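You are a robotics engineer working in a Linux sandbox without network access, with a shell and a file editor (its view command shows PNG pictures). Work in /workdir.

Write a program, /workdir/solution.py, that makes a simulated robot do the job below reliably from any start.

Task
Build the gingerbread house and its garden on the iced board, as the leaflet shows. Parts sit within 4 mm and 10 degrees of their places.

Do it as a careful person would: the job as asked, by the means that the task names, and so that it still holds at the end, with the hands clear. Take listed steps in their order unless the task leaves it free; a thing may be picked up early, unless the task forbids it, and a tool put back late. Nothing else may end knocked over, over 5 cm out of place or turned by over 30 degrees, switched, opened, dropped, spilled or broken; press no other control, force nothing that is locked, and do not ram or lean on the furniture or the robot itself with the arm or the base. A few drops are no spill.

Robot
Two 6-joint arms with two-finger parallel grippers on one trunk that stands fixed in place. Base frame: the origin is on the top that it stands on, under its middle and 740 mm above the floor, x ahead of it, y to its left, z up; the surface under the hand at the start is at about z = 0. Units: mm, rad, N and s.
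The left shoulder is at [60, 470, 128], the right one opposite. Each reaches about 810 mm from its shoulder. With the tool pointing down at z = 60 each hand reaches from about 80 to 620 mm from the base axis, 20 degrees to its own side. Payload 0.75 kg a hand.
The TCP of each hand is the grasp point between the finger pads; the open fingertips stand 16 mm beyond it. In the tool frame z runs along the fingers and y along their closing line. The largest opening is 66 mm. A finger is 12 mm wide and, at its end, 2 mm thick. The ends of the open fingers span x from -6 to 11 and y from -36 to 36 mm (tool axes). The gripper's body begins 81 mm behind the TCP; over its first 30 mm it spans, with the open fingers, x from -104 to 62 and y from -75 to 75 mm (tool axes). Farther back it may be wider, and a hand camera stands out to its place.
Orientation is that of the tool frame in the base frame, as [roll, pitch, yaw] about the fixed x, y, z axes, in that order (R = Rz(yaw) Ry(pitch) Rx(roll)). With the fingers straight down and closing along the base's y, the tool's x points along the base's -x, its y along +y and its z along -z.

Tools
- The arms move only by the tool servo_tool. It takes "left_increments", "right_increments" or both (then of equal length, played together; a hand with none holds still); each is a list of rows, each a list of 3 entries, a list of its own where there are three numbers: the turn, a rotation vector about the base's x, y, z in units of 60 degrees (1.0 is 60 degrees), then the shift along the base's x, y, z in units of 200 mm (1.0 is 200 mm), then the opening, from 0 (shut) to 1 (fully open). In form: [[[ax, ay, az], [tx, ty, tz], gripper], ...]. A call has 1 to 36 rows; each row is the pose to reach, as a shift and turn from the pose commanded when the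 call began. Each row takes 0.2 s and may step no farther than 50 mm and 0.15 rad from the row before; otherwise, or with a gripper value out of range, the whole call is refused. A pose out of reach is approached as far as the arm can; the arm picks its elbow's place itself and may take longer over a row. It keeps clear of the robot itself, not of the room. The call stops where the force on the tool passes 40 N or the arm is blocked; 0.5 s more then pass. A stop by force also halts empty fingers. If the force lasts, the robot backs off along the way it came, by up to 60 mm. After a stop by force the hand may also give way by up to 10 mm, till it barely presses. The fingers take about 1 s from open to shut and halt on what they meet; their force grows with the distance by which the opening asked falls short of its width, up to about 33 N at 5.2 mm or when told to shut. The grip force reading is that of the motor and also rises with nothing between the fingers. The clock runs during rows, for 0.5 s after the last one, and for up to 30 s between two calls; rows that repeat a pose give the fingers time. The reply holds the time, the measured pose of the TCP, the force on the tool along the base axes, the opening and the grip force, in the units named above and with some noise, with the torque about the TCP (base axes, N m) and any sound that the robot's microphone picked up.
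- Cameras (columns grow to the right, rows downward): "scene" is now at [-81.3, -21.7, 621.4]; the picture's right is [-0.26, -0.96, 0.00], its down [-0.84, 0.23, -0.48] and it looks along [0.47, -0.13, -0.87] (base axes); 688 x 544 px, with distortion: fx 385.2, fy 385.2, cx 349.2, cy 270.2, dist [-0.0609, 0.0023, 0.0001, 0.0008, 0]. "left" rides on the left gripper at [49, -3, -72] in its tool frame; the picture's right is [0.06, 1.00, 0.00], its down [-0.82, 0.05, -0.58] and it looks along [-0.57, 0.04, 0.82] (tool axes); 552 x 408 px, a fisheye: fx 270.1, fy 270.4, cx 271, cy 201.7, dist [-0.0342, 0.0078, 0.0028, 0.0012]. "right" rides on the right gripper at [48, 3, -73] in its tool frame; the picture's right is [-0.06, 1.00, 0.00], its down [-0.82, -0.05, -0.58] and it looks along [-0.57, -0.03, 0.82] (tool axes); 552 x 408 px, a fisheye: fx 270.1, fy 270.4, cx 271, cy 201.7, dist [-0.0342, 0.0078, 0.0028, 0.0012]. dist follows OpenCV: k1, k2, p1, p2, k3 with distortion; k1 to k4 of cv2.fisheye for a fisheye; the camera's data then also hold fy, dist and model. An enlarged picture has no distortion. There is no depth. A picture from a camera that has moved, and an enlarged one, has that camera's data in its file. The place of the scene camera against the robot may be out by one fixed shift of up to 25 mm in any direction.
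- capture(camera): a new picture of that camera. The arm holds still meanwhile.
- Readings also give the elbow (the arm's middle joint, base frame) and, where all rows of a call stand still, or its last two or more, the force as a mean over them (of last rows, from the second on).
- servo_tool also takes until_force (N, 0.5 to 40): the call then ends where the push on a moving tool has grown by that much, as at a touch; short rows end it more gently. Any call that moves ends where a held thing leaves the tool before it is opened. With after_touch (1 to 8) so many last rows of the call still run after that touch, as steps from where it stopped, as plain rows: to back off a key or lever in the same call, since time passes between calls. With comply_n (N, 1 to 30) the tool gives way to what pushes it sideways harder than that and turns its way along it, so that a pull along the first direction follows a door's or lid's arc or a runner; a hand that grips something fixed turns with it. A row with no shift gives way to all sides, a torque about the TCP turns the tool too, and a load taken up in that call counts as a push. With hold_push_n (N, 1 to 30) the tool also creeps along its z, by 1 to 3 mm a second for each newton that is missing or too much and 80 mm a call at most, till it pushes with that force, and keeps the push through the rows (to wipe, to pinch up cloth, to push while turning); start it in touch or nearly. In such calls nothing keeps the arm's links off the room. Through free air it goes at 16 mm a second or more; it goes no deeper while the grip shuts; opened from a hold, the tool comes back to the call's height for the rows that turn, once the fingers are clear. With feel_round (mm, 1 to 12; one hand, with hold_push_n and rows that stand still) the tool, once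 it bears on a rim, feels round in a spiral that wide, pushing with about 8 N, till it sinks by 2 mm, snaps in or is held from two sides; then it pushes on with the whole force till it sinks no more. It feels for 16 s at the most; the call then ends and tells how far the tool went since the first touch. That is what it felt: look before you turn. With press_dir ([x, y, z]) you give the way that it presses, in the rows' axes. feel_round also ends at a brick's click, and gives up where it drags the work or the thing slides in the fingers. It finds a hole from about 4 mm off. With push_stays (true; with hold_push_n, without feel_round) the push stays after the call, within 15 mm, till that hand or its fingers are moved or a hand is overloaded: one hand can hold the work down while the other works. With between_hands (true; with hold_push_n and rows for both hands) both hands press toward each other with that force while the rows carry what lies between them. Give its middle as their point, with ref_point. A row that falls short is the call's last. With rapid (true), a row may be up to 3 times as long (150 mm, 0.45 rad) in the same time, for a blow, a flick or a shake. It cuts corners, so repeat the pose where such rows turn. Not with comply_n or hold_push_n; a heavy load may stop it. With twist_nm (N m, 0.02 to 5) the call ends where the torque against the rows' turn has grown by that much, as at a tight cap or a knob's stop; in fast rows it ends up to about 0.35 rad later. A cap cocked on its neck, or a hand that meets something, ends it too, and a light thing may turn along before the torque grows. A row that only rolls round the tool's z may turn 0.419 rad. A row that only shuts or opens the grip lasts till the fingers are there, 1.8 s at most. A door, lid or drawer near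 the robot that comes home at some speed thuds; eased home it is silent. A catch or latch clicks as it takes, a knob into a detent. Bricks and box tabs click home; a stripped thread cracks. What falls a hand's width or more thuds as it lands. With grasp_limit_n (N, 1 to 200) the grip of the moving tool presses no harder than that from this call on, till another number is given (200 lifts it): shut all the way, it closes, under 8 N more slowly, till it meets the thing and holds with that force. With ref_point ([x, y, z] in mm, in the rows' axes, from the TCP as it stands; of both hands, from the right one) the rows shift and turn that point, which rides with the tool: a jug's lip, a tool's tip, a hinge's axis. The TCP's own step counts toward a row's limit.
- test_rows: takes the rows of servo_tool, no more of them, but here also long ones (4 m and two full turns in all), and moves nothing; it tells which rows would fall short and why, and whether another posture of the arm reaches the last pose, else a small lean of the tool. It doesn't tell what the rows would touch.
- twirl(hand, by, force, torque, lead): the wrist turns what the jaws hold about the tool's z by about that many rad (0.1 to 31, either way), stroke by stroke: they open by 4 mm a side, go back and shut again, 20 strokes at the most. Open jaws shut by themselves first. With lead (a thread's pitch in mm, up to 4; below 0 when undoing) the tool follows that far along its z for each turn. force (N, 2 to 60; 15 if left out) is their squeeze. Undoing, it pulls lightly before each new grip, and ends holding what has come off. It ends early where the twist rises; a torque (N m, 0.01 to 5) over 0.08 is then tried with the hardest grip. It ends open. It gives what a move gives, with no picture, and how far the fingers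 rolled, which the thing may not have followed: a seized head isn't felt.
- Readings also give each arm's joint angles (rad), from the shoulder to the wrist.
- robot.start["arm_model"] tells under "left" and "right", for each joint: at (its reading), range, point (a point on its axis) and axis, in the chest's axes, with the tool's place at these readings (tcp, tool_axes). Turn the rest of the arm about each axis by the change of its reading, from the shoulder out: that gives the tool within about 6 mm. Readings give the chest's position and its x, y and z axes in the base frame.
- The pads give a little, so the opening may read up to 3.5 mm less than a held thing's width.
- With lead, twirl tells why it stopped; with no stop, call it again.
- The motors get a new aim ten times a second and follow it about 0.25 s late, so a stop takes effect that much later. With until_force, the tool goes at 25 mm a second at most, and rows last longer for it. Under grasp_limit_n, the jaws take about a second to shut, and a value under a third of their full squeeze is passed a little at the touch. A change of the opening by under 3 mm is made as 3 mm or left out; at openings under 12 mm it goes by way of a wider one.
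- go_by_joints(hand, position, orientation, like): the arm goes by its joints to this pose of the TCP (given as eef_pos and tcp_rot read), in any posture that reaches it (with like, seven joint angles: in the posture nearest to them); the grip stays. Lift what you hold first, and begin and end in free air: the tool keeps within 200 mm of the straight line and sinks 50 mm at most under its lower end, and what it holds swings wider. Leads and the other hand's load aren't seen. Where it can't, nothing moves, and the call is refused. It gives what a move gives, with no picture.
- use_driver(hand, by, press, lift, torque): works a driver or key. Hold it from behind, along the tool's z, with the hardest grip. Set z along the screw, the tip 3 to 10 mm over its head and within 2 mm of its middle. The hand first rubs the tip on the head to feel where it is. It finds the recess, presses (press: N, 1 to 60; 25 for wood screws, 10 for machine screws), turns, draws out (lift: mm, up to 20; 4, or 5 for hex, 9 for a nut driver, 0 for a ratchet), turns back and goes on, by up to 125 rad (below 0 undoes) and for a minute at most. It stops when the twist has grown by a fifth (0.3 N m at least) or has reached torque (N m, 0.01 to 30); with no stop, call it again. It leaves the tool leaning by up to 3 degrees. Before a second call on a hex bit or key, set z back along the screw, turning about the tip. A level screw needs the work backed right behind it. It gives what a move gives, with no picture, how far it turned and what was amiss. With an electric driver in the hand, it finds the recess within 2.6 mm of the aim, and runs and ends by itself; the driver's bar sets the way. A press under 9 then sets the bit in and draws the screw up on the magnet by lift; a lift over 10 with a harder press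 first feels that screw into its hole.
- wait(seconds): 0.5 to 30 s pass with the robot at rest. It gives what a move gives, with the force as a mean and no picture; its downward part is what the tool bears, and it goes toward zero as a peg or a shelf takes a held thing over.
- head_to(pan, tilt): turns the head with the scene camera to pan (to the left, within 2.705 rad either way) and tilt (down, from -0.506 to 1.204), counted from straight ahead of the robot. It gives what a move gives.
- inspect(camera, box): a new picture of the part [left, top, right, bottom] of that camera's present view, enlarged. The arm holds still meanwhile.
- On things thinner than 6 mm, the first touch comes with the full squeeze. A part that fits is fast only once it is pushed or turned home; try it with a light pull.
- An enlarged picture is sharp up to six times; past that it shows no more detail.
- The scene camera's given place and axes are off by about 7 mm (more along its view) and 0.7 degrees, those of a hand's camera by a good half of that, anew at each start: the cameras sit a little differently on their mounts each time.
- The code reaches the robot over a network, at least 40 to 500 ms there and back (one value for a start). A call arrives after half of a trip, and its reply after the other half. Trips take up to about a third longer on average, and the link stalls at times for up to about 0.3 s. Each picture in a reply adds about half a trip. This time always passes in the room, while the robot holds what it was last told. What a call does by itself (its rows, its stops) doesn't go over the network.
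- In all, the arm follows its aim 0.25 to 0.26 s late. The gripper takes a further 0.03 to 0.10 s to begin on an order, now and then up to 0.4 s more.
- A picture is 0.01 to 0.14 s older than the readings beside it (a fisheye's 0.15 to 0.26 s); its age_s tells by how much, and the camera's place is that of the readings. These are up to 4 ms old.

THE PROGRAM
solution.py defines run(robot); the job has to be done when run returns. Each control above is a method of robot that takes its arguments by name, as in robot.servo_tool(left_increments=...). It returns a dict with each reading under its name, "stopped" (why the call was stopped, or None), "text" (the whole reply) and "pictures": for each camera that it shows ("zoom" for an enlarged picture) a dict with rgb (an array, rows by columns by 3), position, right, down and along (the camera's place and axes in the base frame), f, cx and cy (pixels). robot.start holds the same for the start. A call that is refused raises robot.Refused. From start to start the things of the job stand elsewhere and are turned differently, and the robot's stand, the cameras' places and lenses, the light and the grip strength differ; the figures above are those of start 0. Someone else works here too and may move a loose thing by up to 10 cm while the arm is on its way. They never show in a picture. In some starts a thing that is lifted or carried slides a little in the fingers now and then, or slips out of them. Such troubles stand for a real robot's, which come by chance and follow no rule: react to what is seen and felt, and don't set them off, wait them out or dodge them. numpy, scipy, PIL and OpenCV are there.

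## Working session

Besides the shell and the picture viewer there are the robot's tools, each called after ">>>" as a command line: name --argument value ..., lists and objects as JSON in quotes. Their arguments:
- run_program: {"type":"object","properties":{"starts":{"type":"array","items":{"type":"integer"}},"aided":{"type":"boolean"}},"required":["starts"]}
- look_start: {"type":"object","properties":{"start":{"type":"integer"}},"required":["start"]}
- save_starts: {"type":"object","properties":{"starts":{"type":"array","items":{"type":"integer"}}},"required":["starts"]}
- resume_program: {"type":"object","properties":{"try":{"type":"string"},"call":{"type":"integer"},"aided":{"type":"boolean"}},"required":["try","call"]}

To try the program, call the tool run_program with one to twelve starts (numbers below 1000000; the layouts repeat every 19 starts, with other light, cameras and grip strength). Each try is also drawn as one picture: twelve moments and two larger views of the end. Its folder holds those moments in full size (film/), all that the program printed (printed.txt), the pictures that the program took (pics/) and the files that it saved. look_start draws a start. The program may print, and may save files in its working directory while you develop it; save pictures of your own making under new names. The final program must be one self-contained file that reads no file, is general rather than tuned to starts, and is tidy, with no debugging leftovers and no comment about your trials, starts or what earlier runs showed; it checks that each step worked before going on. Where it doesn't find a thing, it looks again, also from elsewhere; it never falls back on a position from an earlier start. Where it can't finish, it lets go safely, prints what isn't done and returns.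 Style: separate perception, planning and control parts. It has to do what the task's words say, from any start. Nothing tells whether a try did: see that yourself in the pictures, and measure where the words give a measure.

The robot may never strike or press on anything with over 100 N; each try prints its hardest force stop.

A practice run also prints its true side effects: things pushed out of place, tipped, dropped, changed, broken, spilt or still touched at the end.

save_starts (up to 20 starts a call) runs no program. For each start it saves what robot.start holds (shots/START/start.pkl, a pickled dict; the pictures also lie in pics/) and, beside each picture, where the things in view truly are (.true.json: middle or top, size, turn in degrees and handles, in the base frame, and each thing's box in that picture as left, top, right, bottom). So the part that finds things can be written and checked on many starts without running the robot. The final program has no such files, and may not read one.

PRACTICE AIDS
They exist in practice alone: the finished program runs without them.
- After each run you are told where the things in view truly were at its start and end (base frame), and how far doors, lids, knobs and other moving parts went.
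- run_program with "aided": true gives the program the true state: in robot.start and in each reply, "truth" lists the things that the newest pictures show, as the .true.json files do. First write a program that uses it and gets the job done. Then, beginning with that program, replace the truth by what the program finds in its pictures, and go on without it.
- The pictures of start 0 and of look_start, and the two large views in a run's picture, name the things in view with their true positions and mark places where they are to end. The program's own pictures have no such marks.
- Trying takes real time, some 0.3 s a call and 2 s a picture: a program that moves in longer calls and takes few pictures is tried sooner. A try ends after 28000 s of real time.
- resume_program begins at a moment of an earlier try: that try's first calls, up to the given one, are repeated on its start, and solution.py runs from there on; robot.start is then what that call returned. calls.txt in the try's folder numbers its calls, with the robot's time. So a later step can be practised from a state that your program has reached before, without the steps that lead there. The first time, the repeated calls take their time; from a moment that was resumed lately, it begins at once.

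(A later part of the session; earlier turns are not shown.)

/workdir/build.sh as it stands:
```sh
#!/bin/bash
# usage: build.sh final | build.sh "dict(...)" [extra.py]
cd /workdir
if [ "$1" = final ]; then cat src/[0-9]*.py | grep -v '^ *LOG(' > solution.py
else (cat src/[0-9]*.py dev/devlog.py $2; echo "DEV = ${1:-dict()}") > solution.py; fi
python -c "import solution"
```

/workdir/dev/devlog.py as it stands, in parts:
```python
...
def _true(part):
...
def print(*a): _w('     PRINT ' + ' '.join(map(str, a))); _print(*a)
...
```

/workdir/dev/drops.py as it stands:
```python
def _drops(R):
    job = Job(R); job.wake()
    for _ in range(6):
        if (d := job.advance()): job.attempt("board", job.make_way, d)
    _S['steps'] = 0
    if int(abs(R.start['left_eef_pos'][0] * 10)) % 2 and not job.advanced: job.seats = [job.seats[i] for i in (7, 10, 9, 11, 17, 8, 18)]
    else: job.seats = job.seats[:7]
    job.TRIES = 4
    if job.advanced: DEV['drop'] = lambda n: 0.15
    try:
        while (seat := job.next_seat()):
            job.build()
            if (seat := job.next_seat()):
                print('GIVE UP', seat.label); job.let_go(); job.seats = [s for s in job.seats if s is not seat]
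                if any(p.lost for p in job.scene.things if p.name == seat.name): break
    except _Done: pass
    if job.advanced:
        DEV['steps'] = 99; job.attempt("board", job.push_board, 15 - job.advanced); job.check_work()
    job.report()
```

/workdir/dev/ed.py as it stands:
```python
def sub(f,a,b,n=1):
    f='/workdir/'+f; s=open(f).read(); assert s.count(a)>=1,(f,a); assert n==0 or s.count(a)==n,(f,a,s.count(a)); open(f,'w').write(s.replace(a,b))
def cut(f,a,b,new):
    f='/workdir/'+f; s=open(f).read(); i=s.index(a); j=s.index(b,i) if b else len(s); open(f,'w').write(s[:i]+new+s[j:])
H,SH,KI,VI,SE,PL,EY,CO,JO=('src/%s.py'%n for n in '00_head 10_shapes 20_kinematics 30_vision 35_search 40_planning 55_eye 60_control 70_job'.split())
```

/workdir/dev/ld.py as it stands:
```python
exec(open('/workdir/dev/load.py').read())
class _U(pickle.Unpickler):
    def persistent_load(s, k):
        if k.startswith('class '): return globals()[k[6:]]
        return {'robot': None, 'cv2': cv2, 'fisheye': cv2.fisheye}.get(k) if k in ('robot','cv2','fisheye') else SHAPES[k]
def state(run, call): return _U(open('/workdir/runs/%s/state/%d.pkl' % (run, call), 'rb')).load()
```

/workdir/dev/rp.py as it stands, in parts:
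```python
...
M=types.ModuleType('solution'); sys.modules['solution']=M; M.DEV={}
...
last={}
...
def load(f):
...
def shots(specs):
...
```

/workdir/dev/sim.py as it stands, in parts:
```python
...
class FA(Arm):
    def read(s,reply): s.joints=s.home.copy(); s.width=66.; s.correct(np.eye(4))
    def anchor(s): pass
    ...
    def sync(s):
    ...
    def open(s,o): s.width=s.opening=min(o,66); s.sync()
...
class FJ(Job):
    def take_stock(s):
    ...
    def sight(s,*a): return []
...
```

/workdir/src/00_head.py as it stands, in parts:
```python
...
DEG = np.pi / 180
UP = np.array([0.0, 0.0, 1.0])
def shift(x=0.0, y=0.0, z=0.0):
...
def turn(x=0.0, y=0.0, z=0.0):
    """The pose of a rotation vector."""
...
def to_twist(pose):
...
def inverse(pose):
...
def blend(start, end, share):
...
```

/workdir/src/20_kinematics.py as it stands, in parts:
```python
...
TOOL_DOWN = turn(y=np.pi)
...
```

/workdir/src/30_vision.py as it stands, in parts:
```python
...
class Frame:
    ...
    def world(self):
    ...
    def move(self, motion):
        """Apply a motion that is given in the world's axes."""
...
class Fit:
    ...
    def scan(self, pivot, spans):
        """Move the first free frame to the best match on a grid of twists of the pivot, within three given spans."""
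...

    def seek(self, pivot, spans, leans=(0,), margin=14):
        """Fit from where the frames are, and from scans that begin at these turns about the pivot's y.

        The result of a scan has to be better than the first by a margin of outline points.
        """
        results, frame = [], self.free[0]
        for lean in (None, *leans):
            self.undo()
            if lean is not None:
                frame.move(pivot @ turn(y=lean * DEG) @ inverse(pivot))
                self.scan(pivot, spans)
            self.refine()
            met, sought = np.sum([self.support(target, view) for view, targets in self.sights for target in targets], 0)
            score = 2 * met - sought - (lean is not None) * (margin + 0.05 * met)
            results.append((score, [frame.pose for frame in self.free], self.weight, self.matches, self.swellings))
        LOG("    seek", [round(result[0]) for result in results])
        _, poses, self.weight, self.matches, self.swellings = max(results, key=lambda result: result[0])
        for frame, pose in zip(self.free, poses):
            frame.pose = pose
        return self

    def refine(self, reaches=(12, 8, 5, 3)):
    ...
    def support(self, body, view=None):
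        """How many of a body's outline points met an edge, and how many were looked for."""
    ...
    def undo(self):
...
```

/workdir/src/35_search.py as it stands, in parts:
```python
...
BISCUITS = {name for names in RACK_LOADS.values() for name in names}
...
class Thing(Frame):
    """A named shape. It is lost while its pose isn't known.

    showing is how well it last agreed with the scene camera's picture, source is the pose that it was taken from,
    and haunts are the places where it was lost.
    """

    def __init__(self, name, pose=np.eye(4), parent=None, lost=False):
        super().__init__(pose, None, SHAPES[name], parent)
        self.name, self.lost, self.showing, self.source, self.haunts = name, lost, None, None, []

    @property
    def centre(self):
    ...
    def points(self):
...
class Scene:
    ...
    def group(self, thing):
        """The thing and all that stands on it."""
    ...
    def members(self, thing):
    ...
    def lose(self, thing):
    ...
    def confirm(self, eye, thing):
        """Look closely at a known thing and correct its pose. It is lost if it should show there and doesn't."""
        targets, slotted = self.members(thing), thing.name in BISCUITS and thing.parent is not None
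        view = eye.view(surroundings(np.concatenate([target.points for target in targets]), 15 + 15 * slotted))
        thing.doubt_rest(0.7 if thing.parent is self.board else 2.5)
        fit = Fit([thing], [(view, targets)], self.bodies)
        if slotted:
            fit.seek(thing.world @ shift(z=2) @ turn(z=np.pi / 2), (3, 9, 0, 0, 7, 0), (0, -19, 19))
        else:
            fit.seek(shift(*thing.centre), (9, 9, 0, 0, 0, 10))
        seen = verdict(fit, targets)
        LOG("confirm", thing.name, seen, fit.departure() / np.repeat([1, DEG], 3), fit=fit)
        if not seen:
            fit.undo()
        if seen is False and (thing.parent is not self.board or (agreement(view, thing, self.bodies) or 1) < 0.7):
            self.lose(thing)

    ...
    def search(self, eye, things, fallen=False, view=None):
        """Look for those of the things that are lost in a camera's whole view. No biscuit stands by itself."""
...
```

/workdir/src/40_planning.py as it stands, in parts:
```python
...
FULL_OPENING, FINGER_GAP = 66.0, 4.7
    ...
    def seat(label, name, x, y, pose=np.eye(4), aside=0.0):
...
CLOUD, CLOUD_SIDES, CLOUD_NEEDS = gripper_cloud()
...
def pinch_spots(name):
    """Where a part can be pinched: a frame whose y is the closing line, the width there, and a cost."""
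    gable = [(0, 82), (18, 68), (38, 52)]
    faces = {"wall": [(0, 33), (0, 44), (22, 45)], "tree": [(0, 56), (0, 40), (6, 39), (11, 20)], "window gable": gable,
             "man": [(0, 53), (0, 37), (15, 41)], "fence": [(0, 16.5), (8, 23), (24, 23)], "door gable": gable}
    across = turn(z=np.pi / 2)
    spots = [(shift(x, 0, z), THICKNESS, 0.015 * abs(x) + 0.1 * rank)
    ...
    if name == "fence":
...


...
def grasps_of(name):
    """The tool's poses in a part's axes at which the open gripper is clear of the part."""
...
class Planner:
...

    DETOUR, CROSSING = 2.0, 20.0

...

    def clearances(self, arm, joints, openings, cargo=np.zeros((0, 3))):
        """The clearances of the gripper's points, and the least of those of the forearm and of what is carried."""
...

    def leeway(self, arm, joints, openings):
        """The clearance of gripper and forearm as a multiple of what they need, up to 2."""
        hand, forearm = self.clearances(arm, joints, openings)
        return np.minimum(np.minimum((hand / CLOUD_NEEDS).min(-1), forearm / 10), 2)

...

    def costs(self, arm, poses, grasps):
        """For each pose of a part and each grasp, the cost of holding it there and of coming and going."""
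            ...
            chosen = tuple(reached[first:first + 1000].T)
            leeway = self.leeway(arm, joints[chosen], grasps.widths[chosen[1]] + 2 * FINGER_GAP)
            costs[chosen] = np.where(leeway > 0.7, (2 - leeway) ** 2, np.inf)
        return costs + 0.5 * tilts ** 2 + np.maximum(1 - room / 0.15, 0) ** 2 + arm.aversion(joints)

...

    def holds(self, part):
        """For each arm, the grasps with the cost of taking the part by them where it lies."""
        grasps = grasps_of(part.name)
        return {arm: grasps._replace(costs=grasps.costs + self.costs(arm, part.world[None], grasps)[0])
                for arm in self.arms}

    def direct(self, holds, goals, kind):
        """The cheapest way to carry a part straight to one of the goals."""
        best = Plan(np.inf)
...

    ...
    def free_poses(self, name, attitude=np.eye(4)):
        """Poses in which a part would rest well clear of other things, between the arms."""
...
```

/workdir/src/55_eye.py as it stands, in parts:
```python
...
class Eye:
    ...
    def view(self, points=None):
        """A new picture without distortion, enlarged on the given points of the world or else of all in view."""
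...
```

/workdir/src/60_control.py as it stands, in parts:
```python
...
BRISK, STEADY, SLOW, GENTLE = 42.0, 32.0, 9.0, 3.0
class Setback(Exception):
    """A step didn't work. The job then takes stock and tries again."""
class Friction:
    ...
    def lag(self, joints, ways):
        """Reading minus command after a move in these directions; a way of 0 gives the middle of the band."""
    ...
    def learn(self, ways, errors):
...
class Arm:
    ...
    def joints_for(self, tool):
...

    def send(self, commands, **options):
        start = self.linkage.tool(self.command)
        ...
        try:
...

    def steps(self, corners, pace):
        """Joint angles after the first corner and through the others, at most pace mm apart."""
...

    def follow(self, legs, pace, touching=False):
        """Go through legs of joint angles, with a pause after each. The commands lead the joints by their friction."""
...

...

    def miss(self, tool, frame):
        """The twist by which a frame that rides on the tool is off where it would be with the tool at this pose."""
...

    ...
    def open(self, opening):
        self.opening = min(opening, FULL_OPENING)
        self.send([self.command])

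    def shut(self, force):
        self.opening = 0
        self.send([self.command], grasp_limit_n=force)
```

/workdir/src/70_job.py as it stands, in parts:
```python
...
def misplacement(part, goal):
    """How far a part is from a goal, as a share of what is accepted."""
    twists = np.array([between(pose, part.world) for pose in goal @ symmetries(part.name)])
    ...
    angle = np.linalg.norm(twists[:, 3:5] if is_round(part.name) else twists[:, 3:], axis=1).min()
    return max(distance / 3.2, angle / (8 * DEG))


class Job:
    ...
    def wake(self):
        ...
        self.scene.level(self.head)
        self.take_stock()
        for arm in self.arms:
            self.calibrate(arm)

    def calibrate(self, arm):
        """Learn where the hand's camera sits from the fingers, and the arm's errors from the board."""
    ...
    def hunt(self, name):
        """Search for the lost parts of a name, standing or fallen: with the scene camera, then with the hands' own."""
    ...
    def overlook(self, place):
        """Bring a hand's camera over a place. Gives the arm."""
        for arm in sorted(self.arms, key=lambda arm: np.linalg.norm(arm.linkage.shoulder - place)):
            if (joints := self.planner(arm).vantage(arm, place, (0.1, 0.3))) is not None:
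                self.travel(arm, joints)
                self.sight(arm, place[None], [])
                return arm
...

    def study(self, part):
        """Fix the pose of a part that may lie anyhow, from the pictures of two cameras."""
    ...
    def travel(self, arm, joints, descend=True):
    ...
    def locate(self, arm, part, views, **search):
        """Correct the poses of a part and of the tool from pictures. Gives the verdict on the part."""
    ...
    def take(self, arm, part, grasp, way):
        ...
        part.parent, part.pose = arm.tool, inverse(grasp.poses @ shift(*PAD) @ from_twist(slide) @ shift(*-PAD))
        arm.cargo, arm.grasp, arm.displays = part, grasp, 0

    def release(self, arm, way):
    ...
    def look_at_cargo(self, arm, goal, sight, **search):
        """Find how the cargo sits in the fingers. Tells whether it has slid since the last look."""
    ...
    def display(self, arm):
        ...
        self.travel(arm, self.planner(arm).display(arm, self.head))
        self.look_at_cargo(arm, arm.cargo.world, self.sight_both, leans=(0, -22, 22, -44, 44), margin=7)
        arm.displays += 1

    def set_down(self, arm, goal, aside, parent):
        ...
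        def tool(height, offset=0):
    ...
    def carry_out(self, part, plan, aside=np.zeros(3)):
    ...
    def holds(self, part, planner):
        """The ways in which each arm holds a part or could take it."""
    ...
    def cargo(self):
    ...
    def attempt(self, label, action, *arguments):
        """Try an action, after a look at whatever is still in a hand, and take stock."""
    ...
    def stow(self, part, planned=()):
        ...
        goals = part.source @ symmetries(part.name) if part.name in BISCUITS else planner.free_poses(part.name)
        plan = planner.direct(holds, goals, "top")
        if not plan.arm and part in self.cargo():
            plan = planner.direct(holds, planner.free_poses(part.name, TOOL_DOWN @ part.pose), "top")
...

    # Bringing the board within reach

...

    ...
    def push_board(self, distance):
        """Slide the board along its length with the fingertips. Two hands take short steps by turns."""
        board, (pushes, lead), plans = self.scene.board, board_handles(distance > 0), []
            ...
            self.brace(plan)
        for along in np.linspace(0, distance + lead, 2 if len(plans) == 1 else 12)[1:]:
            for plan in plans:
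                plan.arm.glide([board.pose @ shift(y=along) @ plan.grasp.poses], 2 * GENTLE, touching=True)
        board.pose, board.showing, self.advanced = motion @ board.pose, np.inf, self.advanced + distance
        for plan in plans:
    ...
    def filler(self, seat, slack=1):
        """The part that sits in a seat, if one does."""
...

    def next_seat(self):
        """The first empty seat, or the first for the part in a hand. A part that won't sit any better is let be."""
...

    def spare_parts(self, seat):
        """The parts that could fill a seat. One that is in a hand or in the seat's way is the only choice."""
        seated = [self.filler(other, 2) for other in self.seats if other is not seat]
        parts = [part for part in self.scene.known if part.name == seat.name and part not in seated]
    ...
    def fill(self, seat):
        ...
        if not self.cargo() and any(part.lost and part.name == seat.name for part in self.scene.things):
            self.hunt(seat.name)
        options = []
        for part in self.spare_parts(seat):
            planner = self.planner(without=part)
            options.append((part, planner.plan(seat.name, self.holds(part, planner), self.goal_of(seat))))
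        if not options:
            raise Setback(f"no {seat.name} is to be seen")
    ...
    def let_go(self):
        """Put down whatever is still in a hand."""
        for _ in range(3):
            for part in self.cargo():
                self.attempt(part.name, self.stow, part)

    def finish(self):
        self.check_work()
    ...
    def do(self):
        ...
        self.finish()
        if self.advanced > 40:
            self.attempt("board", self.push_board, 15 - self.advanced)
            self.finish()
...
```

View /workdir/v/a.png

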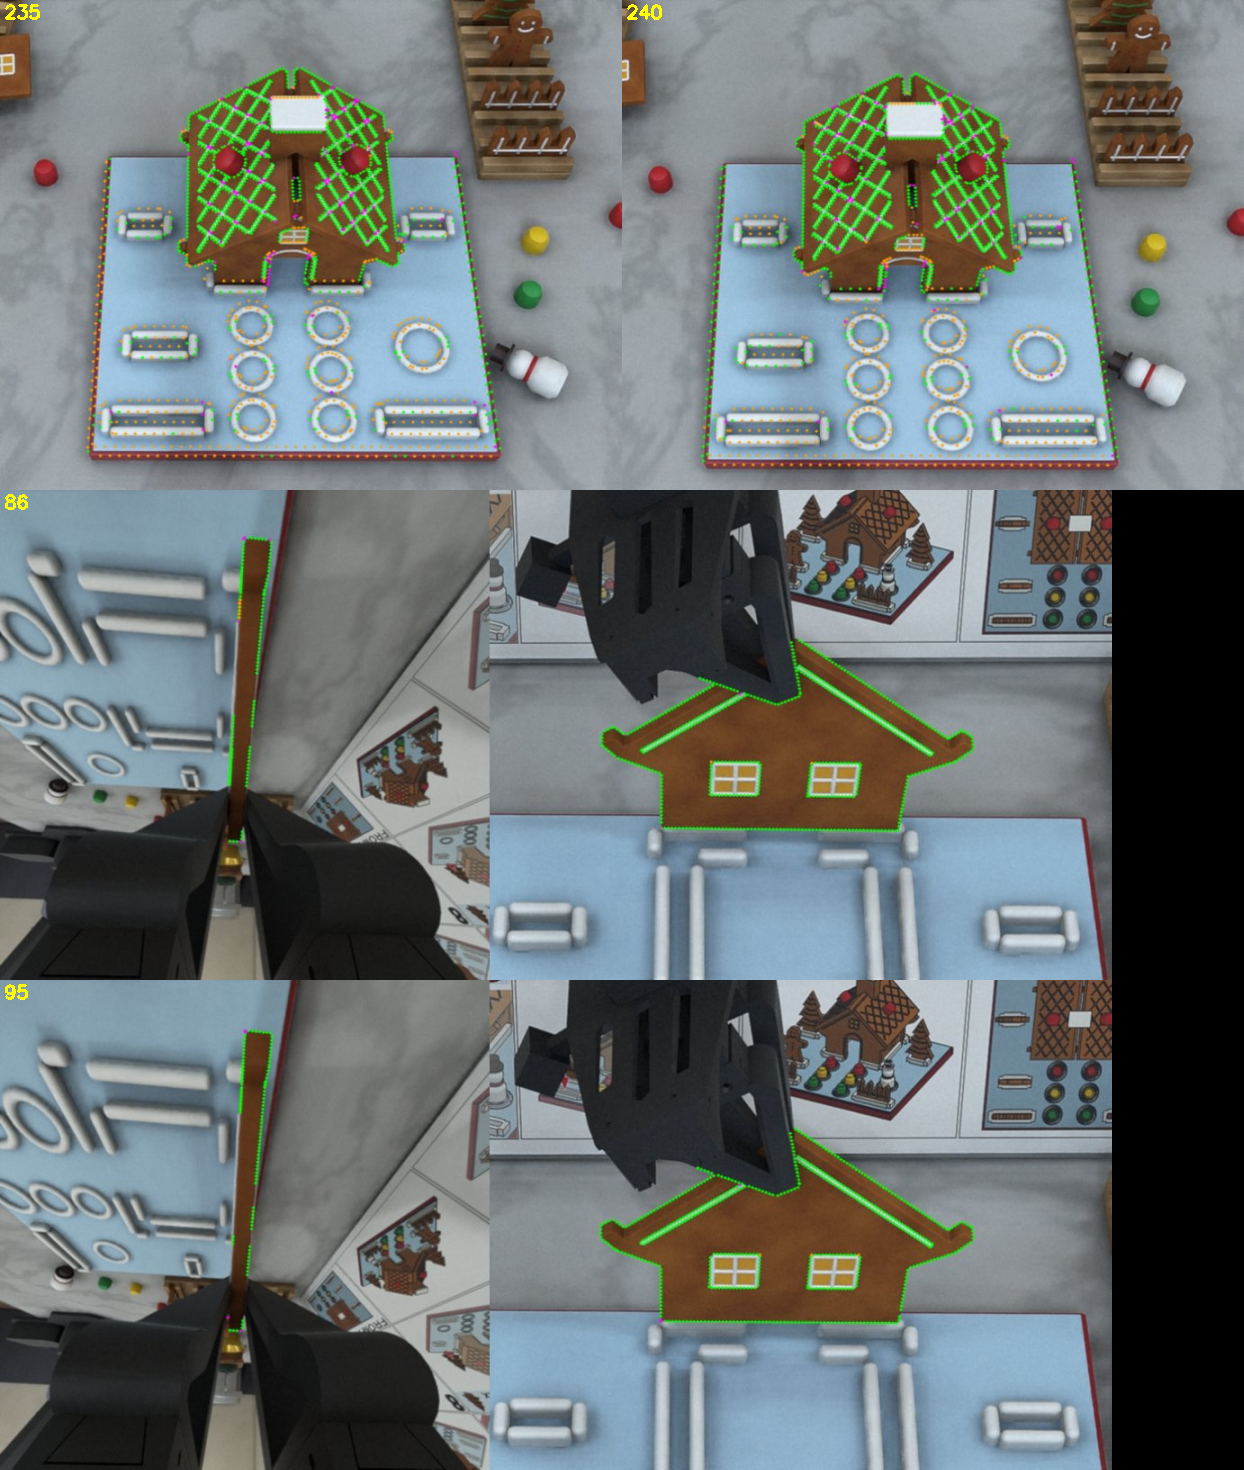

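```bash
cd /workdir && cat > dev/creep.py <<'EOF'
import pickle,sys,numpy as np
for run in sys.argv[1:]:
    T=[];f=open('/workdir/runs/%s/truth.pkl'%run,'rb')
    try:
        while True:T.append(pickle.load(f))
    except EOFError:pass
    calls=[int(l.split()[1][1:]) for l in open('/workdir/runs/%s/log.txt'%run) if ' step board' in l]
    print(run,calls[-1]); prev=None
    rows=[]
    for n,ts in T:
        b=[t for t in ts if 'board' in t['name']]
        if n<calls[-1]-12 or not b: continue
        b=b[0]; a=np.radians(b['yaw']); R=np.array([[np.cos(a),np.sin(a)],[-np.sin(a),np.cos(a)]])
        if prev==b['centre'] : continue
        prev=b['centre']
        s=''
        for t in ts:
            p=R@(np.array(t['centre'][:2])-b['centre'][:2])
            if t is not b and abs(p).max()<115 and any(k in t['name'] for k in('gable','wall','roof','chimney','tree')): s+=' %s %.0f,%.0f'%(t['name'].replace('gingerbread ','')[:4],*p)
        rows.append('%d %s %s %s'%(n,b['centre'][:2],b['yaw'],s))
    for r in (rows if len(rows)<5 else [rows[0],rows[len(rows)//2],rows[-1]]): print('  ',r)
EOF
python dev/creep.py 023_start40 023_start47 024_start47; grep -l "slide" runs/*/log.txt
```

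```text
023_start40 722
   710 [292.0, -148.0] -93.0  wind 0,92 door 1,5 wall -44,48 wall 44,48 roof -39,49 roof 41,48 chim 0,50 tree -101,49 tree 101,49
   728 [213.0, -144.0] -94.0  wind -1,93 door -0,6 wall -44,48 wall 43,49 roof -40,46 roof 40,50 chim -0,50 tree -102,49 tree 100,50
023_start47 729
   717 [325.0, -48.0] -91.0  wind -2,92 door 1,6 wall -43,48 wall 44,49 roof 39,51 roof -40,48 chim 0,48 tree -101,49 tree 101,50
   736 [228.0, -37.0] -95.0  wind -1,93 door 0,6 wall -43,49 wall 44,50 roof 40,51 roof -39,49 chim -0,48 tree -101,50 tree 101,50
024_start47 573
   561 [325.0, -50.0] -91.0  wind -1,92 door -0,5 wall -44,48 roof -41,48 roof 39,50 chim -1,48
   595 [275.0, -52.0] -90.0  wind 0,95 door 0,8 wall -43,52 roof -40,52 roof 39,52 chim 0,51
   605 [221.0, -53.0] -90.0  wind -1,95 door -1,8 wall -43,54 roof -41,53 roof 39,53 chim -1,53
runs/019_start21/log.txt
runs/019_start28/log.txt
runs/023_start40/log.txt
runs/023_start47/log.txt
runs/024_start47/log.txt
```

```bash
cd /workdir && cat runs/019_*/printed.txt runs/020_*/printed.txt runs/022_*/printed.txt runs/023_*/printed.txt | grep -v "^real" | sed -e 's/^\(left\|right\) //' | sort | uniq -c | sort -rn; ls -d runs/019_* runs/02[023]_* | wc -l
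```

```text
     18 The house and its garden are built.
     10 chimney: the board isn't where it was
      9 door gable: no door gable is to be seen
      3 roof: the roof isn't where it was
      2 yellow gumdrop: the yellow gumdrop isn't where it was
      2 tree: the tree didn't go home
      2 tree: the right arm was stopped: dropped for a test
      2 man: the man has slid in the fingers
      2 fence: the right arm was stopped: dropped for a test
      2 fence: the fence has slid in the fingers
      1 wall: the wall didn't go home
      1 tree: the tree has slid in the fingers
      1 tree: no tree is to be seen
      1 snowman: the snowman isn't where it was
      1 roof: the roof didn't stay
      1 roof: the left arm was stopped: stopped in row 9 (left hand): the held thing left the tool; the commanded pose is now the measured one
      1 man: the right arm was stopped: dropped for a test
      1 man: the man didn't go home
      1 green gumdrop: the green gumdrop isn't where it was
      1 fence: the fence isn't where it was
      1 fence: the fence didn't go home
      1 door gable: the door gable has slid in the fingers
      1 chimney: the chimney didn't go home
      1 board: the snowman isn't where it was
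      1 Not done: door gable, right roof, chimney, left tree, right tree, snowman, man, left red gumdrop, right red gumdrop, left yellow gumdrop, right yellow gumdrop, left green gumdrop, right green gumdrop, left fence, right fence
      1 Not done: chimney, left tree, right tree, snowman, man, left red gumdrop, right red gumdrop, left yellow gumdrop, right yellow gumdrop, left green gumdrop, right green gumdrop, left fence, right fence
      1 GIVE UP left fence
22
```

```bash
cd /workdir && rm -rf src_bak4 && cp -r src src_bak4 && python - <<'EOF'
exec(open('/workdir/dev/ed.py').read())
# seek from general starts
cut(VI,"    def seek(self, pivot, spans, leans=(0,), margin=14):","            self.refine()\n            met,",'''    def seek(self, pivot, spans, leans=(0,), shifts=((0, 0, 0),), margin=14):
        """Fit from where the frames are, and from scans that begin at these turns about the pivot's y and shifts.

        The result of a scan has to be better than the first by a margin of outline points.
        """
        results, frame = [], self.free[0]
        for start in (None, *(shift(*offset) @ turn(y=lean * DEG) for offset in shifts for lean in leans)):
            self.undo()
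            if start is not None:
                frame.move(pivot @ start @ inverse(pivot))
                self.scan(pivot, spans)
''')
sub(VI,"(lean is not None) * (margin","(start is not None) * (margin")
sub(JO,'''        self.look_at_cargo(arm, arm.cargo.world, self.sight_both, leans=(0, -22, 22, -44, 44), margin=7)
''','''        self.look_at_cargo(arm, arm.cargo.world, self.sight_both, leans=(0, -22, 22, -44, 44),
                           shifts=((0, 0, 0), (-18, 0, 14), (18, 0, 14)), margin=7)
''')
# the board is confirmed by itself
sub(SE,'''        targets, slotted = self.members(thing), thing.name in BISCUITS and thing.parent is not None
''','''        targets = [thing] if thing is self.board else self.members(thing)
        slotted = thing.name in BISCUITS and thing.parent is not None
''')
# open fingers for a look
sub(JO,'''        """Bring a hand's camera over a place. Gives the arm."""''','''        """Bring a hand's camera over a place, with the fingers out of its view. Gives the arm."""''')
sub(JO,'''                self.travel(arm, joints)
                self.sight(arm, place[None], [])''','''                arm.opening = FULL_OPENING
                self.travel(arm, joints)
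                self.sight(arm, place[None], [])''')
sub(JO,'''                self.take_stock()
        for part in parts:
            if not part.lost:
                self.study(part)
''','''                self.take_stock()
''')
sub(JO,'''            self.hunt(seat.name)
        options = []
''','''            self.hunt(seat.name)
        for part in self.spare_parts(seat):
            if part.haunts and part.parent is None:
                self.study(part)
        options = []
''')
sub(JO,"        arm.cargo, arm.grasp, arm.displays = part, grasp, 0","        arm.cargo, arm.grasp, arm.displays, part.haunts = part, grasp, 0, []")
sub(SE,"and haunts are the places where it was lost.","and haunts are the places where it was lost since it was last gripped.")
# tight grasps
sub(PL,"    DETOUR, CROSSING = 2.0, 20.0","    DETOUR, BRUSH, CROSSING = 2.0, 8.0, 20.0")
sub(PL,'''    def leeway(self, arm, joints, openings):
        """The clearance of gripper and forearm as a multiple of what they need, up to 2."""
        hand, forearm = self.clearances(arm, joints, openings)
        return np.minimum(np.minimum((hand / CLOUD_NEEDS).min(-1), forearm / 10), 2)''','''    def leeway(self, arm, joints, openings, give=0):
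        """The clearance of gripper and forearm as a multiple of what they need, up to 2."""
        hand, forearm = self.clearances(arm, joints, openings)
        return np.minimum(np.minimum(((hand + give) / CLOUD_NEEDS).min(-1), forearm / 10), 2)''')
sub(PL,"    def costs(self, arm, poses, grasps):","    def costs(self, arm, poses, grasps, give=0):")
sub(PL,"grasps.widths[chosen[1]] + 2 * FINGER_GAP)\n            costs","grasps.widths[chosen[1]] + 2 * FINGER_GAP, give)\n            costs")
cut(PL,"    def holds(self, part):","    def direct(",'''    def holds(self, part):
        """For each arm, the grasps with the cost of taking the part by them. At need a fingertip may brush a thing."""
        grasps, pose = grasps_of(part.name), part.world[None]
        return {arm: grasps._replace(costs=grasps.costs + np.minimum(
            self.costs(arm, pose, grasps)[0], self.costs(arm, pose, grasps, give=3.5)[0] + self.BRUSH))
            for arm in self.arms}

''')
sub(PL,'''             "man": [(0, 53), (0, 37), (15, 41)], "fence": [(0, 16.5), (8, 23), (24, 23)], "door gable": gable}''',
 '''             "man": [(0, 53), (0, 37), (15, 41), (9, 10)], "fence": [(0, 16.5), (8, 23), (24, 23)], "door gable": gable}''')
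# both arms together
cut(CO,"    def send(self, commands, **options):","    def steps(",'''    def rows(self, commands):
        start = self.linkage.tool(self.command)
        return [[(to_twist(pose @ inverse(start))[3:] / (60 * DEG)).tolist(),
                 ((pose - start)[:3, 3] / 200).tolist(), self.opening / FULL_OPENING]
                for pose in self.linkage.tool(np.array(commands))]

''')
cut(CO,"    def follow(self, legs, pace, touching=False):","    def miss(",'''    def lead(self, legs, pace):
        """The commands for legs of joint angles, with a pause after each; they lead the joints by their friction.

        Also where the joints should come to rest, and the way in which each last moved.
        """
        path = [self.joints]
        for leg in legs:
            path += self.steps([path[-1], *leg], pace) + [leg[-1]]
        resting, ways, commands = self.joints, np.zeros(6), [self.command]
        for joints in path[1:-1]:
            moving = np.abs(joints - resting) > 0.0009
            ways = np.where(moving, np.sign(joints - resting), ways)
            slack = moving * (resting - self.friction.lag(resting, ways) - commands[-1])
            if np.abs(slack).max() > 0.008:
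                commands.append(commands[-1] + 0.8 * slack)
            resting = np.where(moving, joints, resting)
            commands.append(np.where(ways, resting - self.friction.lag(joints, ways), commands[-1]))
        return self.steps(commands, 48), resting, ways

    def follow(self, legs, pace, touching=False):
        commands, resting, ways = self.lead(legs, pace)
        drive({self: commands})
        if not touching:
            self.friction.learn(ways, self.joints - resting)

    def lines(self, tools, pace):
        """The legs for straight lines through these poses of the tool, as far as the joints' limits allow."""
        legs = []
        for start, end in zip([self.tool.pose, *tools], tools):
            count = int(np.linalg.norm((end - start)[:3, 3]) / pace) + 2
            legs.append(self.joints_for(np.array([blend(start, end, share) for share in np.linspace(0, 1, count)[1:]])))
        low, high = np.minimum(self.linkage.low, self.joints), np.maximum(self.linkage.high, self.joints)
        return [np.clip(leg, low, high) for leg in legs]

    def glide(self, tools, pace, touching=False):
        self.follow(self.lines(tools, pace), 1.5 * pace, touching)

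''')
sub(CO,"        self.send([self.command])","        drive({self: [self.command]})")
sub(CO,"        self.send([self.command], grasp_limit_n=force)",'''        drive({self: [self.command]}, grasp_limit_n=force)


def drive(orders, **options):
    """Play the commands of one arm, or equally many of both arms together."""
    robot, count = next((arm.robot, len(commands)) for arm, commands in orders.items())
    for first in range(0, count, 36):
        batch = {arm: commands[first:first + 36] for arm, commands in orders.items()}
        try:
            reply = robot.servo_tool(**{f"{arm.side}_increments": arm.rows(batch[arm]) for arm in batch}, **options)
        except robot.Refused as refusal:
            raise Setback("a move was refused") from refusal
        for arm, commands in batch.items():
            arm.command = commands[-1]
            arm.read(reply)
        if reply["stopped"] or "out of reach" in reply["text"]:
            robot.wait(seconds=1.5)
            for arm in batch:
                arm.mishaps.append(arm.joints)
                arm.anchor()
            raise Setback(f"a move was stopped: {reply['stopped'] or 'out of reach'}")


def glide_together(tools, pace):
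    """Move each arm's tool in a straight line to its pose, so that they all arrive at once."""
    orders = {arm: arm.lead(arm.lines([tool], pace), 1.5 * pace)[0] for arm, tool in tools.items()}
    count = max(map(len, orders.values()))
    drive({arm: [commands[index] for index in np.linspace(0, len(commands) - 1, count).round().astype(int)]
           for arm, commands in orders.items()})''')
sub(JO,'''        for along in np.linspace(0, distance + lead, 2 if len(plans) == 1 else 12)[1:]:
            for plan in plans:
                plan.arm.glide([board.pose @ shift(y=along) @ plan.grasp.poses], 2 * GENTLE, touching=True)
''','''        glide_together({plan.arm: end @ plan.grasp.poses for plan in plans}, 2 * GENTLE)
''')
sub(JO,"with the fingertips. Two hands take short steps by turns.","with the fingertips, in one stroke, as each start jolts what is on it.")
sub(JO,"15 - self.advanced","25 - self.advanced")
sub(JO,"if self.advanced > 40:","if self.advanced > 40:")
# blind put-down
cut(JO,'''        plan = planner.direct(holds, goals, "top")
        if not plan.arm and part''',"    # Bringing the board",'''        self.carry_out(part, planner.direct(holds, goals, "top"))

    def lay_down(self, arm):
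        """Without a look at it, lower the cargo onto a free place as it sits in the fingers, and let go."""
        part, planner = arm.cargo, self.planner(arm)
        plan = planner.direct({arm: arm.held}, planner.free_poses(part.name, TOOL_DOWN @ part.pose), "top")
        if plan.arm:
            self.travel(arm, arm.joints_for(shift(z=30) @ plan.goal @ plan.grasp.poses))
            arm.glide([shift(z=3) @ plan.goal @ plan.grasp.poses], GENTLE, touching=True)
            self.scene.lose(part)
            self.release(arm, 60 * UP)

''')
cut(JO,'''        for _ in range(3):
            for part in self.cargo():''',"    def finish(",'''        for part in self.cargo() * 2:
            if part in self.cargo():
                self.attempt(part.name, self.stow, part)
        for arm in self.arms:
            if arm.cargo:
                with contextlib.suppress(Setback):
                    self.lay_down(arm)
                self.take_stock()

''')
# slack
sub(JO,'as a share of what is accepted."""','as a share of what the task allows."""')
sub(JO,"max(distance / 3.2, angle / (8 * DEG))","max(distance / 4, angle / (10 * DEG))")
cut(JO,"    def next_seat(self):","    def spare_parts(",'''    def slack(self, seat):
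        """A part has to sit well within its bounds at first. One that is built on or won't sit better is let be."""
        later = self.seats[self.seats.index(seat) + 1:]
        return 1.6 if self.tries[seat.label] >= 4 else 1 if any(self.tries[other.label] for other in later) else 0.8

    def next_seat(self):
        """The first empty seat, or the first for the part in a hand."""
        names = [part.name for part in self.cargo()]
        return next((seat for seat in self.seats
                     if seat.name in (names or [seat.name]) and not self.filler(seat, self.slack(seat))), None)

''')
sub(JO,"self.filler(other, 2)","self.filler(other, 1.6)")
EOF
sed -i 's/15 - job.advanced/25 - job.advanced/' dev/drops.py
./build.sh "dict()" && cat dev/sim.py | head -60; python dev/fe.py
```

```text
"""Kinematic run of Job on the surveyed layouts: python sim.py [-v] [dx=..] layout[:errset] ..."""
from rp import *
import time
def errsets():
    f='/tmp/errs.pkl'
    if not os.path.exists(f):
        out=[]
        for d in sorted(glob.glob('/workdir/runs/0[12]*/state')):
            s=sorted(glob.glob(d+'/*.pkl'))
            try: job=M._U(open(s[0],'rb')).load()
            except Exception as e: continue
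            e=[a.model.errors for a in job.arms]
            if len(e[0])==18 and not any(np.abs(e[0]-o[0])[:6].max()<0.01 for o in out): out.append(e)
        pickle.dump(out,open(f,'wb'))
    return pickle.load(open(f,'rb'))
class FA(Arm):
    def read(s,reply): s.joints=s.home.copy(); s.width=66.; s.correct(np.eye(4))
    def anchor(s): pass
    def rest(s): pass
    def sync(s):
        s.correct(s.correction)
        for side,f in zip(SIDES,s.fingers): f.pose=shift(y=side*s.width/2)
    def follow(s,legs,pace,touching=False):
        s.joints=np.array(legs[-1][-1]); s.width=s.opening or s.width; s.sync()
    def open(s,o): s.width=s.opening=min(o,66); s.sync()
    def shut(s,f): s.width=s.opening-2*FINGER_GAP-.5 if s.opening<66 else 57; s.opening=0; s.sync()
M.Arm=FA
class FJ(Job):
    def take_stock(s):
        for arm in sorted(s.arms,key=s.check_cargo)*3:
            if np.abs(arm.joints-arm.home).max()>.05:
                try: s.travel(arm,arm.home)
                except Setback: pass
    def sight(s,*a): return []
    def sight_board(s,*a): return []
    def locate(s,*a,**k): return True
    def wake(s): pass
class Sc(Scene):
    def confirm(s,*a,**k): pass
    def search(s,*a,**k): pass
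class RB: start={}
def make(n,k,dx=0):
    import parked
    things,cl=pickle.load(open(f'/tmp/scene{n}.pkl','rb')); cl=cl.astype(np.float32)
    for t in parked.parked(n)['start']['truth']:
        nm,T=parked.truthpose(t)
        if nm in LOOSE_PARTS and not any(a==nm and np.linalg.norm(b[:2,3]-T[:2,3])<20 for a,b in things):
            things.append((nm,T)); cl[np.linalg.norm(Heights.PLACES-T[:2,3],axis=2)<60]=0
    job=FJ(RB); job.scene=Sc()
    for nm,T in things:
        t=next(t for t in job.scene.things if t.name==nm and t.lost); t.lost=False
        if t.parent is None: t.pose=T
    job.scene.board.pose=shift(dx)@job.scene.board.pose
    class N:
        def clutter(s,p): return cl.copy()
    job.clutter=Heights.of_clutter(N(),job.columns)
    E=errsets()
    for i,a in enumerate(job.arms):
        job.scene.grippers+=[a.hand,*a.fingers]
        a.eye=types.SimpleNamespace(frame=Frame(shift(49,0,-72)@turn(y=-.61)@turn(z=np.pi/2),parent=a.hand))
38 285 right tree centre [ 501. -241.    3.] axes z [-0.01 -1.   -0.  ] n 324 edge 24 {'left': (0, 0, np.float64(inf)), 'right': (3, 3, np.float64(11.0))} goal {'left': 156, 'right': 142} -> 13.6 hand 0.3s
40 237 man centre [ 373. -289.   11.] axes z [ 0.34 -0.9  -0.26] n 324 edge 24 {'left': (0, 0, np.float64(inf)), 'right': (2, 2, np.float64(12.0))} goal {'left': 76, 'right': 78} -> 19.0 hand 1.8s
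41 165 man centre [ 412. -129.   21.] axes z [-0.06  0.99 -0.15] n 324 edge 24 {'left': (0, 0, np.float64(inf)), 'right': (6, 6, np.float64(4.0))} goal {'left': 102, 'right': 96} -> 10.7 hand 1.6s
42 158 right wall centre [414. 143.  15.] axes z [0.27 0.92 0.27] n 236 edge 36 {'left': (0, 0, np.float64(inf)), 'right': (0, 0, np.float64(inf))} goal {'left': 24, 'right': 102} -> inf None 1.0s
43 161 left wall centre [311. 100.   4.] axes z [0.   1.   0.03] n 236 edge 36 {'left': (0, 0, np.float64(inf)), 'right': (0, 0, np.float64(inf))} goal {'left': 56, 'right': 98} -> inf None 1.1s
43 161 left wall centre [369. 146.  22.] axes z [ 0.01  1.   -0.01] n 236 edge 36 {'left': (2, 2, np.float64(12.3)), 'right': (0, 0, np.float64(inf))} goal {'left': 56, 'right': 98} -> 15.1 hand 0.2s
43 163 right wall centre [311. 100.   4.] axes z [0.   1.   0.03] n 236 edge 36 {'left': (0, 0, np.float64(inf)), 'right': (0, 0, np.float64(inf))} goal {'left': 0, 'right': 102} -> inf None 0.6s
43 163 right wall centre [369. 146.  22.] axes z [ 0.01  1.   -0.01] n 236 edge 36 {'left': (2, 2, np.float64(12.3)), 'right': (0, 0, np.float64(inf))} goal {'left': 0, 'right': 102} -> 15.1 hand 0.2s
45 258 right roof centre [297.  44.  10.] axes z [-0. -0.  1.] n 264 edge 0 {'left': (0, 0, np.float64(inf)), 'right': (0, 0, np.float64(inf))} goal {'left': 26, 'right': 206} -> inf None 0.2s
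45 288 chimney centre [411. 182.  12.] axes z [0.01 1.   0.01] n 100 edge 0 {'left': (8, 0, np.float64(8.5)), 'right': (0, 0, np.float64(inf))} goal {'left': 56, 'right': 42} -> 10.0 seat 0.4s
47 383 right wall centre [407. 176.  21.] axes z [-0.    1.   -0.01] n 236 edge 36 {'left': (0, 0, np.float64(inf)), 'right': (0, 0, np.float64(inf))} goal {'left': 16, 'right': 100} -> inf None 0.9s
48 288 right tree centre [ 488. -195.   15.] axes z [-0.05  0.91  0.41] n 324 edge 24 {'left': (0, 0, np.float64(inf)), 'right': (4, 4, np.float64(12.1))} goal {'left': 18, 'right': 148} -> 15.8 hand 0.1s
```

```bash
cd /workdir/dev && cat > t40.py <<'EOF'
from rp import *
import time,re
specs=['024_start39:60,63','024_start40:35,39','024_start48:102']
# all display shots: first locate after a step line while no plan line came between
for d in sorted(glob.glob('/workdir/runs/02[34]_*')+glob.glob('/workdir/runs/019_*')):
    L=[l for l in open(d+'/log.txt') if ' seek ' not in l]; ns=[]
    for a,b in zip(L,L[1:]):
        if ' step ' in a and ' locate ' in b and ' True ' in b: ns.append(re.search(r'#(\d+)',b).group(1))
    if ns and os.path.exists(d+'/shots'): specs.append(os.path.basename(d)+':'+','.join(ns[:2]))
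for name,f in shots(specs):
    try: job,arm,part,views=load(f)
    except Exception as e: continue
    t=time.time()
    seen=job.locate(arm,part,views,leans=(0,-22,22,-44,44),shifts=((0,0,0),(-18,0,14),(18,0,14)),margin=7); fit=last['locate'][1]
    sc=last.pop('seek',[[[0]]])[0][0]
    print(name,part.name,seen,last['locate'][0][2][[0,2,4]],sc[0],max(sc[1:6]),max(sc[6:]),' '.join('%d/%d'%fit.support(part,v) for v in views),M._true(part),'%.0fs'%(time.time()-t))
EOF
python t40.py
```

```text
024_39:060 snowman True [ -4.  -20.9   1.2] 61 81 213 85/103 72/103  ERR [ 0.5  0.3 -0.6] tilt 43/42 6s
024_39:063 snowman True [ -4.  -20.7   1.2] 70 76 216 80/100 80/109  ERR [ 0.9  0.9 -1. ] tilt 43/42 6s
024_40:035 snowman True [ -1.3 -30.3  -0.1] 33 68 228 73/93 113/147  ERR [ 1.2  0.1 -1. ] tilt 46/46 5s
024_40:039 snowman True [ -1.1 -30.3  -0.2] -28 -15 222 68/86 111/145  ERR [ 0.3  0.1 -0.7] tilt 46/46 5s
024_48:102 fence True [ 15.7 -20.8   0.1] -164 -101 143 16/26 192/332  ERR [14.8 -0.4  0.5] tilt 44/44 7s
019_20:099 tree True [-1.4  4.  -0.9] 435 400 -13 20/32 293/300  ERR [-1.4  1.3 -1.2] tilt 45/46 8s
019_20:131 man True [-0.6  0.2  0.5] 291 270 266 57/61 112/112  ERR [-1.2  0.2 -1.3] tilt 46/46 7s
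019_22:113 tree True [-0.6 -2.5  0.6] 389 369 1 20/33 270/278  ERR [-0.4  0.2 -0.3] tilt 45/46 8s
019_24:109 tree True [-0.7 -0.9  0.1] 499 465 468 25/29 334/338  ERR [-0.5  0.2 -0.9] tilt 45/46 7s
019_25:099 tree True [ 0.6 -4.5  0.5] 0 403 70 24/30 276/288  ERR [-0.9  1.4 -0.9] tilt 45/46 9s
019_27:099 tree True [-1.2  0.7 -0.1] 521 485 -18 33/38 355/362  ERR [-0.3  0.8 -0.7] tilt 45/45 9s
019_28:116 chimney True [-0.4  1.  -0. ] 210 199 200 112/154 65/97  ERR [0.1 0.3 0.4] tilt 0/0 7s
019_28:128 tree True [ 0.3 -3.4  0.8] 462 442 442 30/39 325/331  ERR [ 0.1  0.9 -1.1] tilt 46/46 8s
019_29:091 chimney True [-1.8 -2.8  2. ] 220 235 230 105/110 46/65  ERR [-1.3  0.6 -0.2] tilt 46/45 7s
019_29:093 chimney True [ 0.2  0.  -0.1] 267 244 231 96/113 42/62  ERR [-1.5  0.9 -0.7] tilt 46/45 7s
019_33:107 tree True [ 0.6 -4.8 -0.6] -177 563 563 63/64 437/453  ERR [ 1.8 -2.9 -0.7] tilt 46/46 7s
019_37:059 wall True [  1.7 -14.   -0.4] 49 342 38 67/70 232/269  ERR [ 0.  -1.  -1.2] tilt 46/46 7s
023_47:132 tree True [-0.2 -2.6  0.6] 501 468 464 21/33 356/365  ERR [-0.1  1.5 -0.3] tilt 46/46 7s
023_48:118 tree True [-1.4  3.9 -0.4] 341 317 -111 30/37 223/239  ERR [ 1.3  0.4 -0.8] tilt 45/46 8s
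023_48:124 tree True [-0.7 -0.   0.8] 365 342 0 22/38 262/276  ERR [ 0.8  1.6 -0.5] tilt 45/46 8s
023_49:110 tree True [-0.6  3.8 -0.6] 382 366 367 34/40 263/270  ERR [-0.   1.5 -0.9] tilt 45/46 8s
023_49:144 man True [-1.2 -1.2  2.3] 265 255 67 101/110 69/70  ERR [ 0.2 -0.3 -0.6] tilt 46/46 6s
023_50:110 tree True [ 2.7 -5.5 -2.2] -38 399 395 34/41 291/296  ERR [-0.6  0.7 -0.5] tilt 45/46 7s
023_51:114 tree True [-1.4  3.1 -0.6] 543 509 509 31/34 396/406  ERR [ 0.7  2.1 -1.1] tilt 46/46 9s
023_51:147 man True [-0.4  2.9 -0.5] 409 379 36 88/94 187/189  ERR [ 0.7  0.9 -0.6] tilt 46/46 8s
023_52:264 fence True [-0.1 -3.7 -0.1] 449 425 425 76/90 309/326  ERR [ 0.8 -0.6 -1. ] tilt 46/46 7s
023_52:277 fence True [ 0.  -0.2  0.7] 381 357 354 76/88 277/339  ERR [-0.2  1.4 -0.7] tilt 46/47 7s
023_53:109 tree True [-0.2  1.3  0.2] 475 444 -1 44/59 309/319  ERR [ 0.1 -0.4 -1. ] tilt 46/46 8s
023_54:110 tree True [-0.1  0.6  0. ] 475 445 4 60/71 316/344  ERR [-0.2 -0.9 -0.5] tilt 46/46 9s
023_55:069 door gable True [-0.  -1.5  0.2] 404 373 366 97/98 277/332  ERR [-0.2 -0.9 -0.4] tilt 45/45 9s
023_55:123 tree True [-0.4  4.2 -0.7] 439 415 -94 33/39 285/289  ERR [-0.3  0.9 -0.8] tilt 46/46 9s
024_38:042 tree True [  1.9 -22.5  -0.2] 56 14 433 44/55 337/354  ERR [ 0.8 -1.7 -1.1] tilt 45/46 7s
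024_38:047 tree True [ 0.9 -0.2 -0.6] 480 453 451 79/93 325/345  ERR [ 1.3 -0.9 -0.9] tilt 44/45 7s
024_40:046 snowman True [ -1.1 -30.3  -0.2] 25 67 213 71/92 105/141  ERR [ 0.3 -0.1 -1. ] tilt 46/46 5s
024_46:057 wall True [-0.8  2.5 -2.8] 450 464 402 105/157 343/364  ERR [ 1.1 -0.1 -1.2] tilt 45/46 8s
024_47:066 yellow gumdrop True [-3.  -2.7  0.9] 215 201 201 55/55 35/35  5s
024_47:091 window gable True [-0.7 -0.2  0.5] 709 667 667 115/124 518/529  ERR [-0.8 -2.7 -0.7] tilt 46/47 8s
024_49:071 red gumdrop True [ 0.1 -1.1  0.1] 194 180 180 58/58 20/22  ERR [-0.5 -0.5 -0.2] tilt 45/47 6s
```

```bash
cd /workdir && sed -i 's/shifts=((0, 0, 0), (-18, 0, 14), (18, 0, 14))/shifts=((0, 0, 0), (0, 0, 18), (-18, 0, 9), (18, 0, 9))/' src/70_job.py && cd dev && sed -i 's/shifts=((0,0,0),(-18,0,14),(18,0,14))/shifts=((0,0,0),(0,0,18),(-18,0,9),(18,0,9))/' t40.py && python t40.py | head -5; sed -n 60,100p sim.py
```

```text
024_39:060 snowman True [ -4.  -21.    1.1] 61 81 207 84/103 70/102  ERR [ 0.5  0.1 -0.7] tilt 43/42 8s
024_39:063 snowman True [ -4.  -20.7   1.2] 70 76 215 81/100 79/110  ERR [ 0.9  0.8 -1. ] tilt 43/42 8s
024_40:035 snowman True [ -1.3 -30.3  -0.1] 33 68 228 73/93 114/149  ERR [ 1.1  0.1 -1. ] tilt 46/46 7s
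024_40:039 snowman True [ -1.1 -30.3  -0.2] -28 -15 222 68/86 111/145  ERR [ 0.3  0.1 -0.7] tilt 46/46 6s
024_48:102 fence True [  0.1 -20.9   0.1] -164 -101 328 40/51 301/379  ERR [-0.8 -0.9  0.3] tilt 44/44 10s
        a.eye=types.SimpleNamespace(frame=Frame(shift(49,0,-72)@turn(y=-.61)@turn(z=np.pi/2),parent=a.hand))
        if k: a.model.errors=E[(k-1)%len(E)][i].copy(); a.model.errors[12:14]=0
        a.sync(); a.tool.doubt=np.eye(6)
    job.head=types.SimpleNamespace(frame=Frame(shift(-78,-20,621)))
    return job
if __name__=='__main__':
    dx=0
    for spec in sys.argv[1:]:
        if spec.startswith('dx='): dx=float(spec[3:]); continue
        n,_,k=spec.partition(':'); job=make(int(n),int(k or 0),dx); out=[]; t0=time.time()
        ab=lambda l:''.join(w[0] for w in l.split())
        def log(tag,*a,**kw):
            if tag=='plan' and (a[2]!='seat' or a[3]>1.8): out.append('%s:%s%s%.1f'%(ab(a[0]),a[1][0].upper(),a[2][0] if a[2]!='seat' else '',a[3]))
            if tag=='slide': out.append('slide%.0f(%.1f %s %s)'%a)
        M.LOG=log; M.print=lambda s: out.append('['+ab(s.split(':')[0])+' '+s.split(':')[1][-12:]+']')
        job.do(); miss=[s for s in job.seats if not job.filler(s)]
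        o=[x for i,x in enumerate(out) if i==0 or x!=out[i-1]]
        print(spec,'x%.0f'%job.scene.board.pose[0,3],'%.0fs'%(time.time()-t0),' '.join(o),'MISSING %d'%len(miss) if miss else '',flush=True)
```

```bash
cd /workdir/dev && python - <<'EOF'
s=open('sim.py').read()
s=s.replace("M.Arm=FA\n","""M.Arm=FA
def _drive(orders,**k):
    assert len({len(c) for c in orders.values()})==1
    for a,c in orders.items(): a.rows(c); a.joints=c[-1]+a.friction.lag(c[-1],np.zeros(6)); a.sync()
M.drive=_drive
""").replace("    def anchor(s): pass","    def anchor(s): pass\n    command=property(lambda s:s.joints-s.friction.lag(s.joints,np.zeros(6)))")
s=s.replace("'slide%.0f(%.1f %s %s)'%a","'slide(%.1f %s)'%a[:2]")
open('sim.py','w').write(s)
EOF
nproc; (python sim.py 2:1 & python sim.py 9:2 & python sim.py 5:3 & wait) 2>&1 | tail -20
```

```text
2
    n,_,k=spec.partition(':'); job=make(int(n),int(k or 0),dx); out=[]; t0=time.time()
                                   ~~~~^^^^^^^^^^^^^^^^^^^^^^^
  File "/workdir/dev/sim.py", line 50, in make
    for t in parked.parked(n)['start']['truth']:
             ~~~~~~~~~~~~~^^^
  File "/workdir/dev/parked.py", line 3, in parked
    L=pickle.load(open(glob.glob(f'/workdir/runs/0[01][09]_start{n}/log.pkl')[0],'rb'))
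                       ~~~~~~~~~~~~~~~~~~~~~~~~~~~~~~~~~~~~~~~~~~~~~~~~~~~~~~^^^
IndexError: list index out of range
Traceback (most recent call last):
  File "/workdir/dev/sim.py", line 74, in <module>
    n,_,k=spec.partition(':'); job=make(int(n),int(k or 0),dx); out=[]; t0=time.time()
                                   ~~~~^^^^^^^^^^^^^^^^^^^^^^^
  File "/workdir/dev/sim.py", line 50, in make
    for t in parked.parked(n)['start']['truth']:
             ~~~~~~~~~~~~~^^^
  File "/workdir/dev/parked.py", line 3, in parked
    L=pickle.load(open(glob.glob(f'/workdir/runs/0[01][09]_start{n}/log.pkl')[0],'rb'))
                       ~~~~~~~~~~~~~~~~~~~~~~~~~~~~~~~~~~~~~~~~~~~~~~~~~~~~~~^^^
IndexError: list index out of range
```

```bash
cd /workdir/dev && cat parked.py; ls ../runs | head -60 | tr '\n' ' '; ls ../runs/*/log.pkl | head -30; df -h /workdir | tail -1; ls /tmp/scene*.pkl | wc -l
```

```text
from load import *
def parked(n):
    L=pickle.load(open(glob.glob(f'/workdir/runs/0[01][09]_start{n}/log.pkl')[0],'rb'))
    d={'tiles':[]}
    for x in L:
        if x[0]=='tile': d['tiles'].append(x[1]['pictures']['zoom'])
        elif x[0] in('start','wide','left'): d[x[0]]=x[1]
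    return d
if __name__=='__main__':
    ims=[parked(n)['wide']['pictures']['scene']['rgb'][:,:,::-1] for n in map(int,sys.argv[1:])]
    mont(ims,3,'../v/a.png',1)
012_start4 013_start0 013_start4 013_start7 014_start0 014_start1 014_start4 014_start7 015_start1 016_start4 017_start0 017_start1 017_start4 017_start7 018_start0 018_start1 018_start10 018_start4 018_start5 018_start7 019_start20 019_start21 019_start22 019_start24 019_start25 019_start27 019_start28 019_start29 019_start33 019_start37 020_start37 022_start38 023_start40 023_start47 023_start48 023_start49 023_start50 023_start51 023_start52 023_start53 023_start54 023_start55 024_start38 024_start39 024_start40 024_start41 024_start42 024_start43 024_start44 024_start45 024_start46 024_start47 024_start48 024_start49 /dev/vda        252G   15G   67G  19% /
19ls: cannot access '../runs/*/log.pkl': No such file or directory
```

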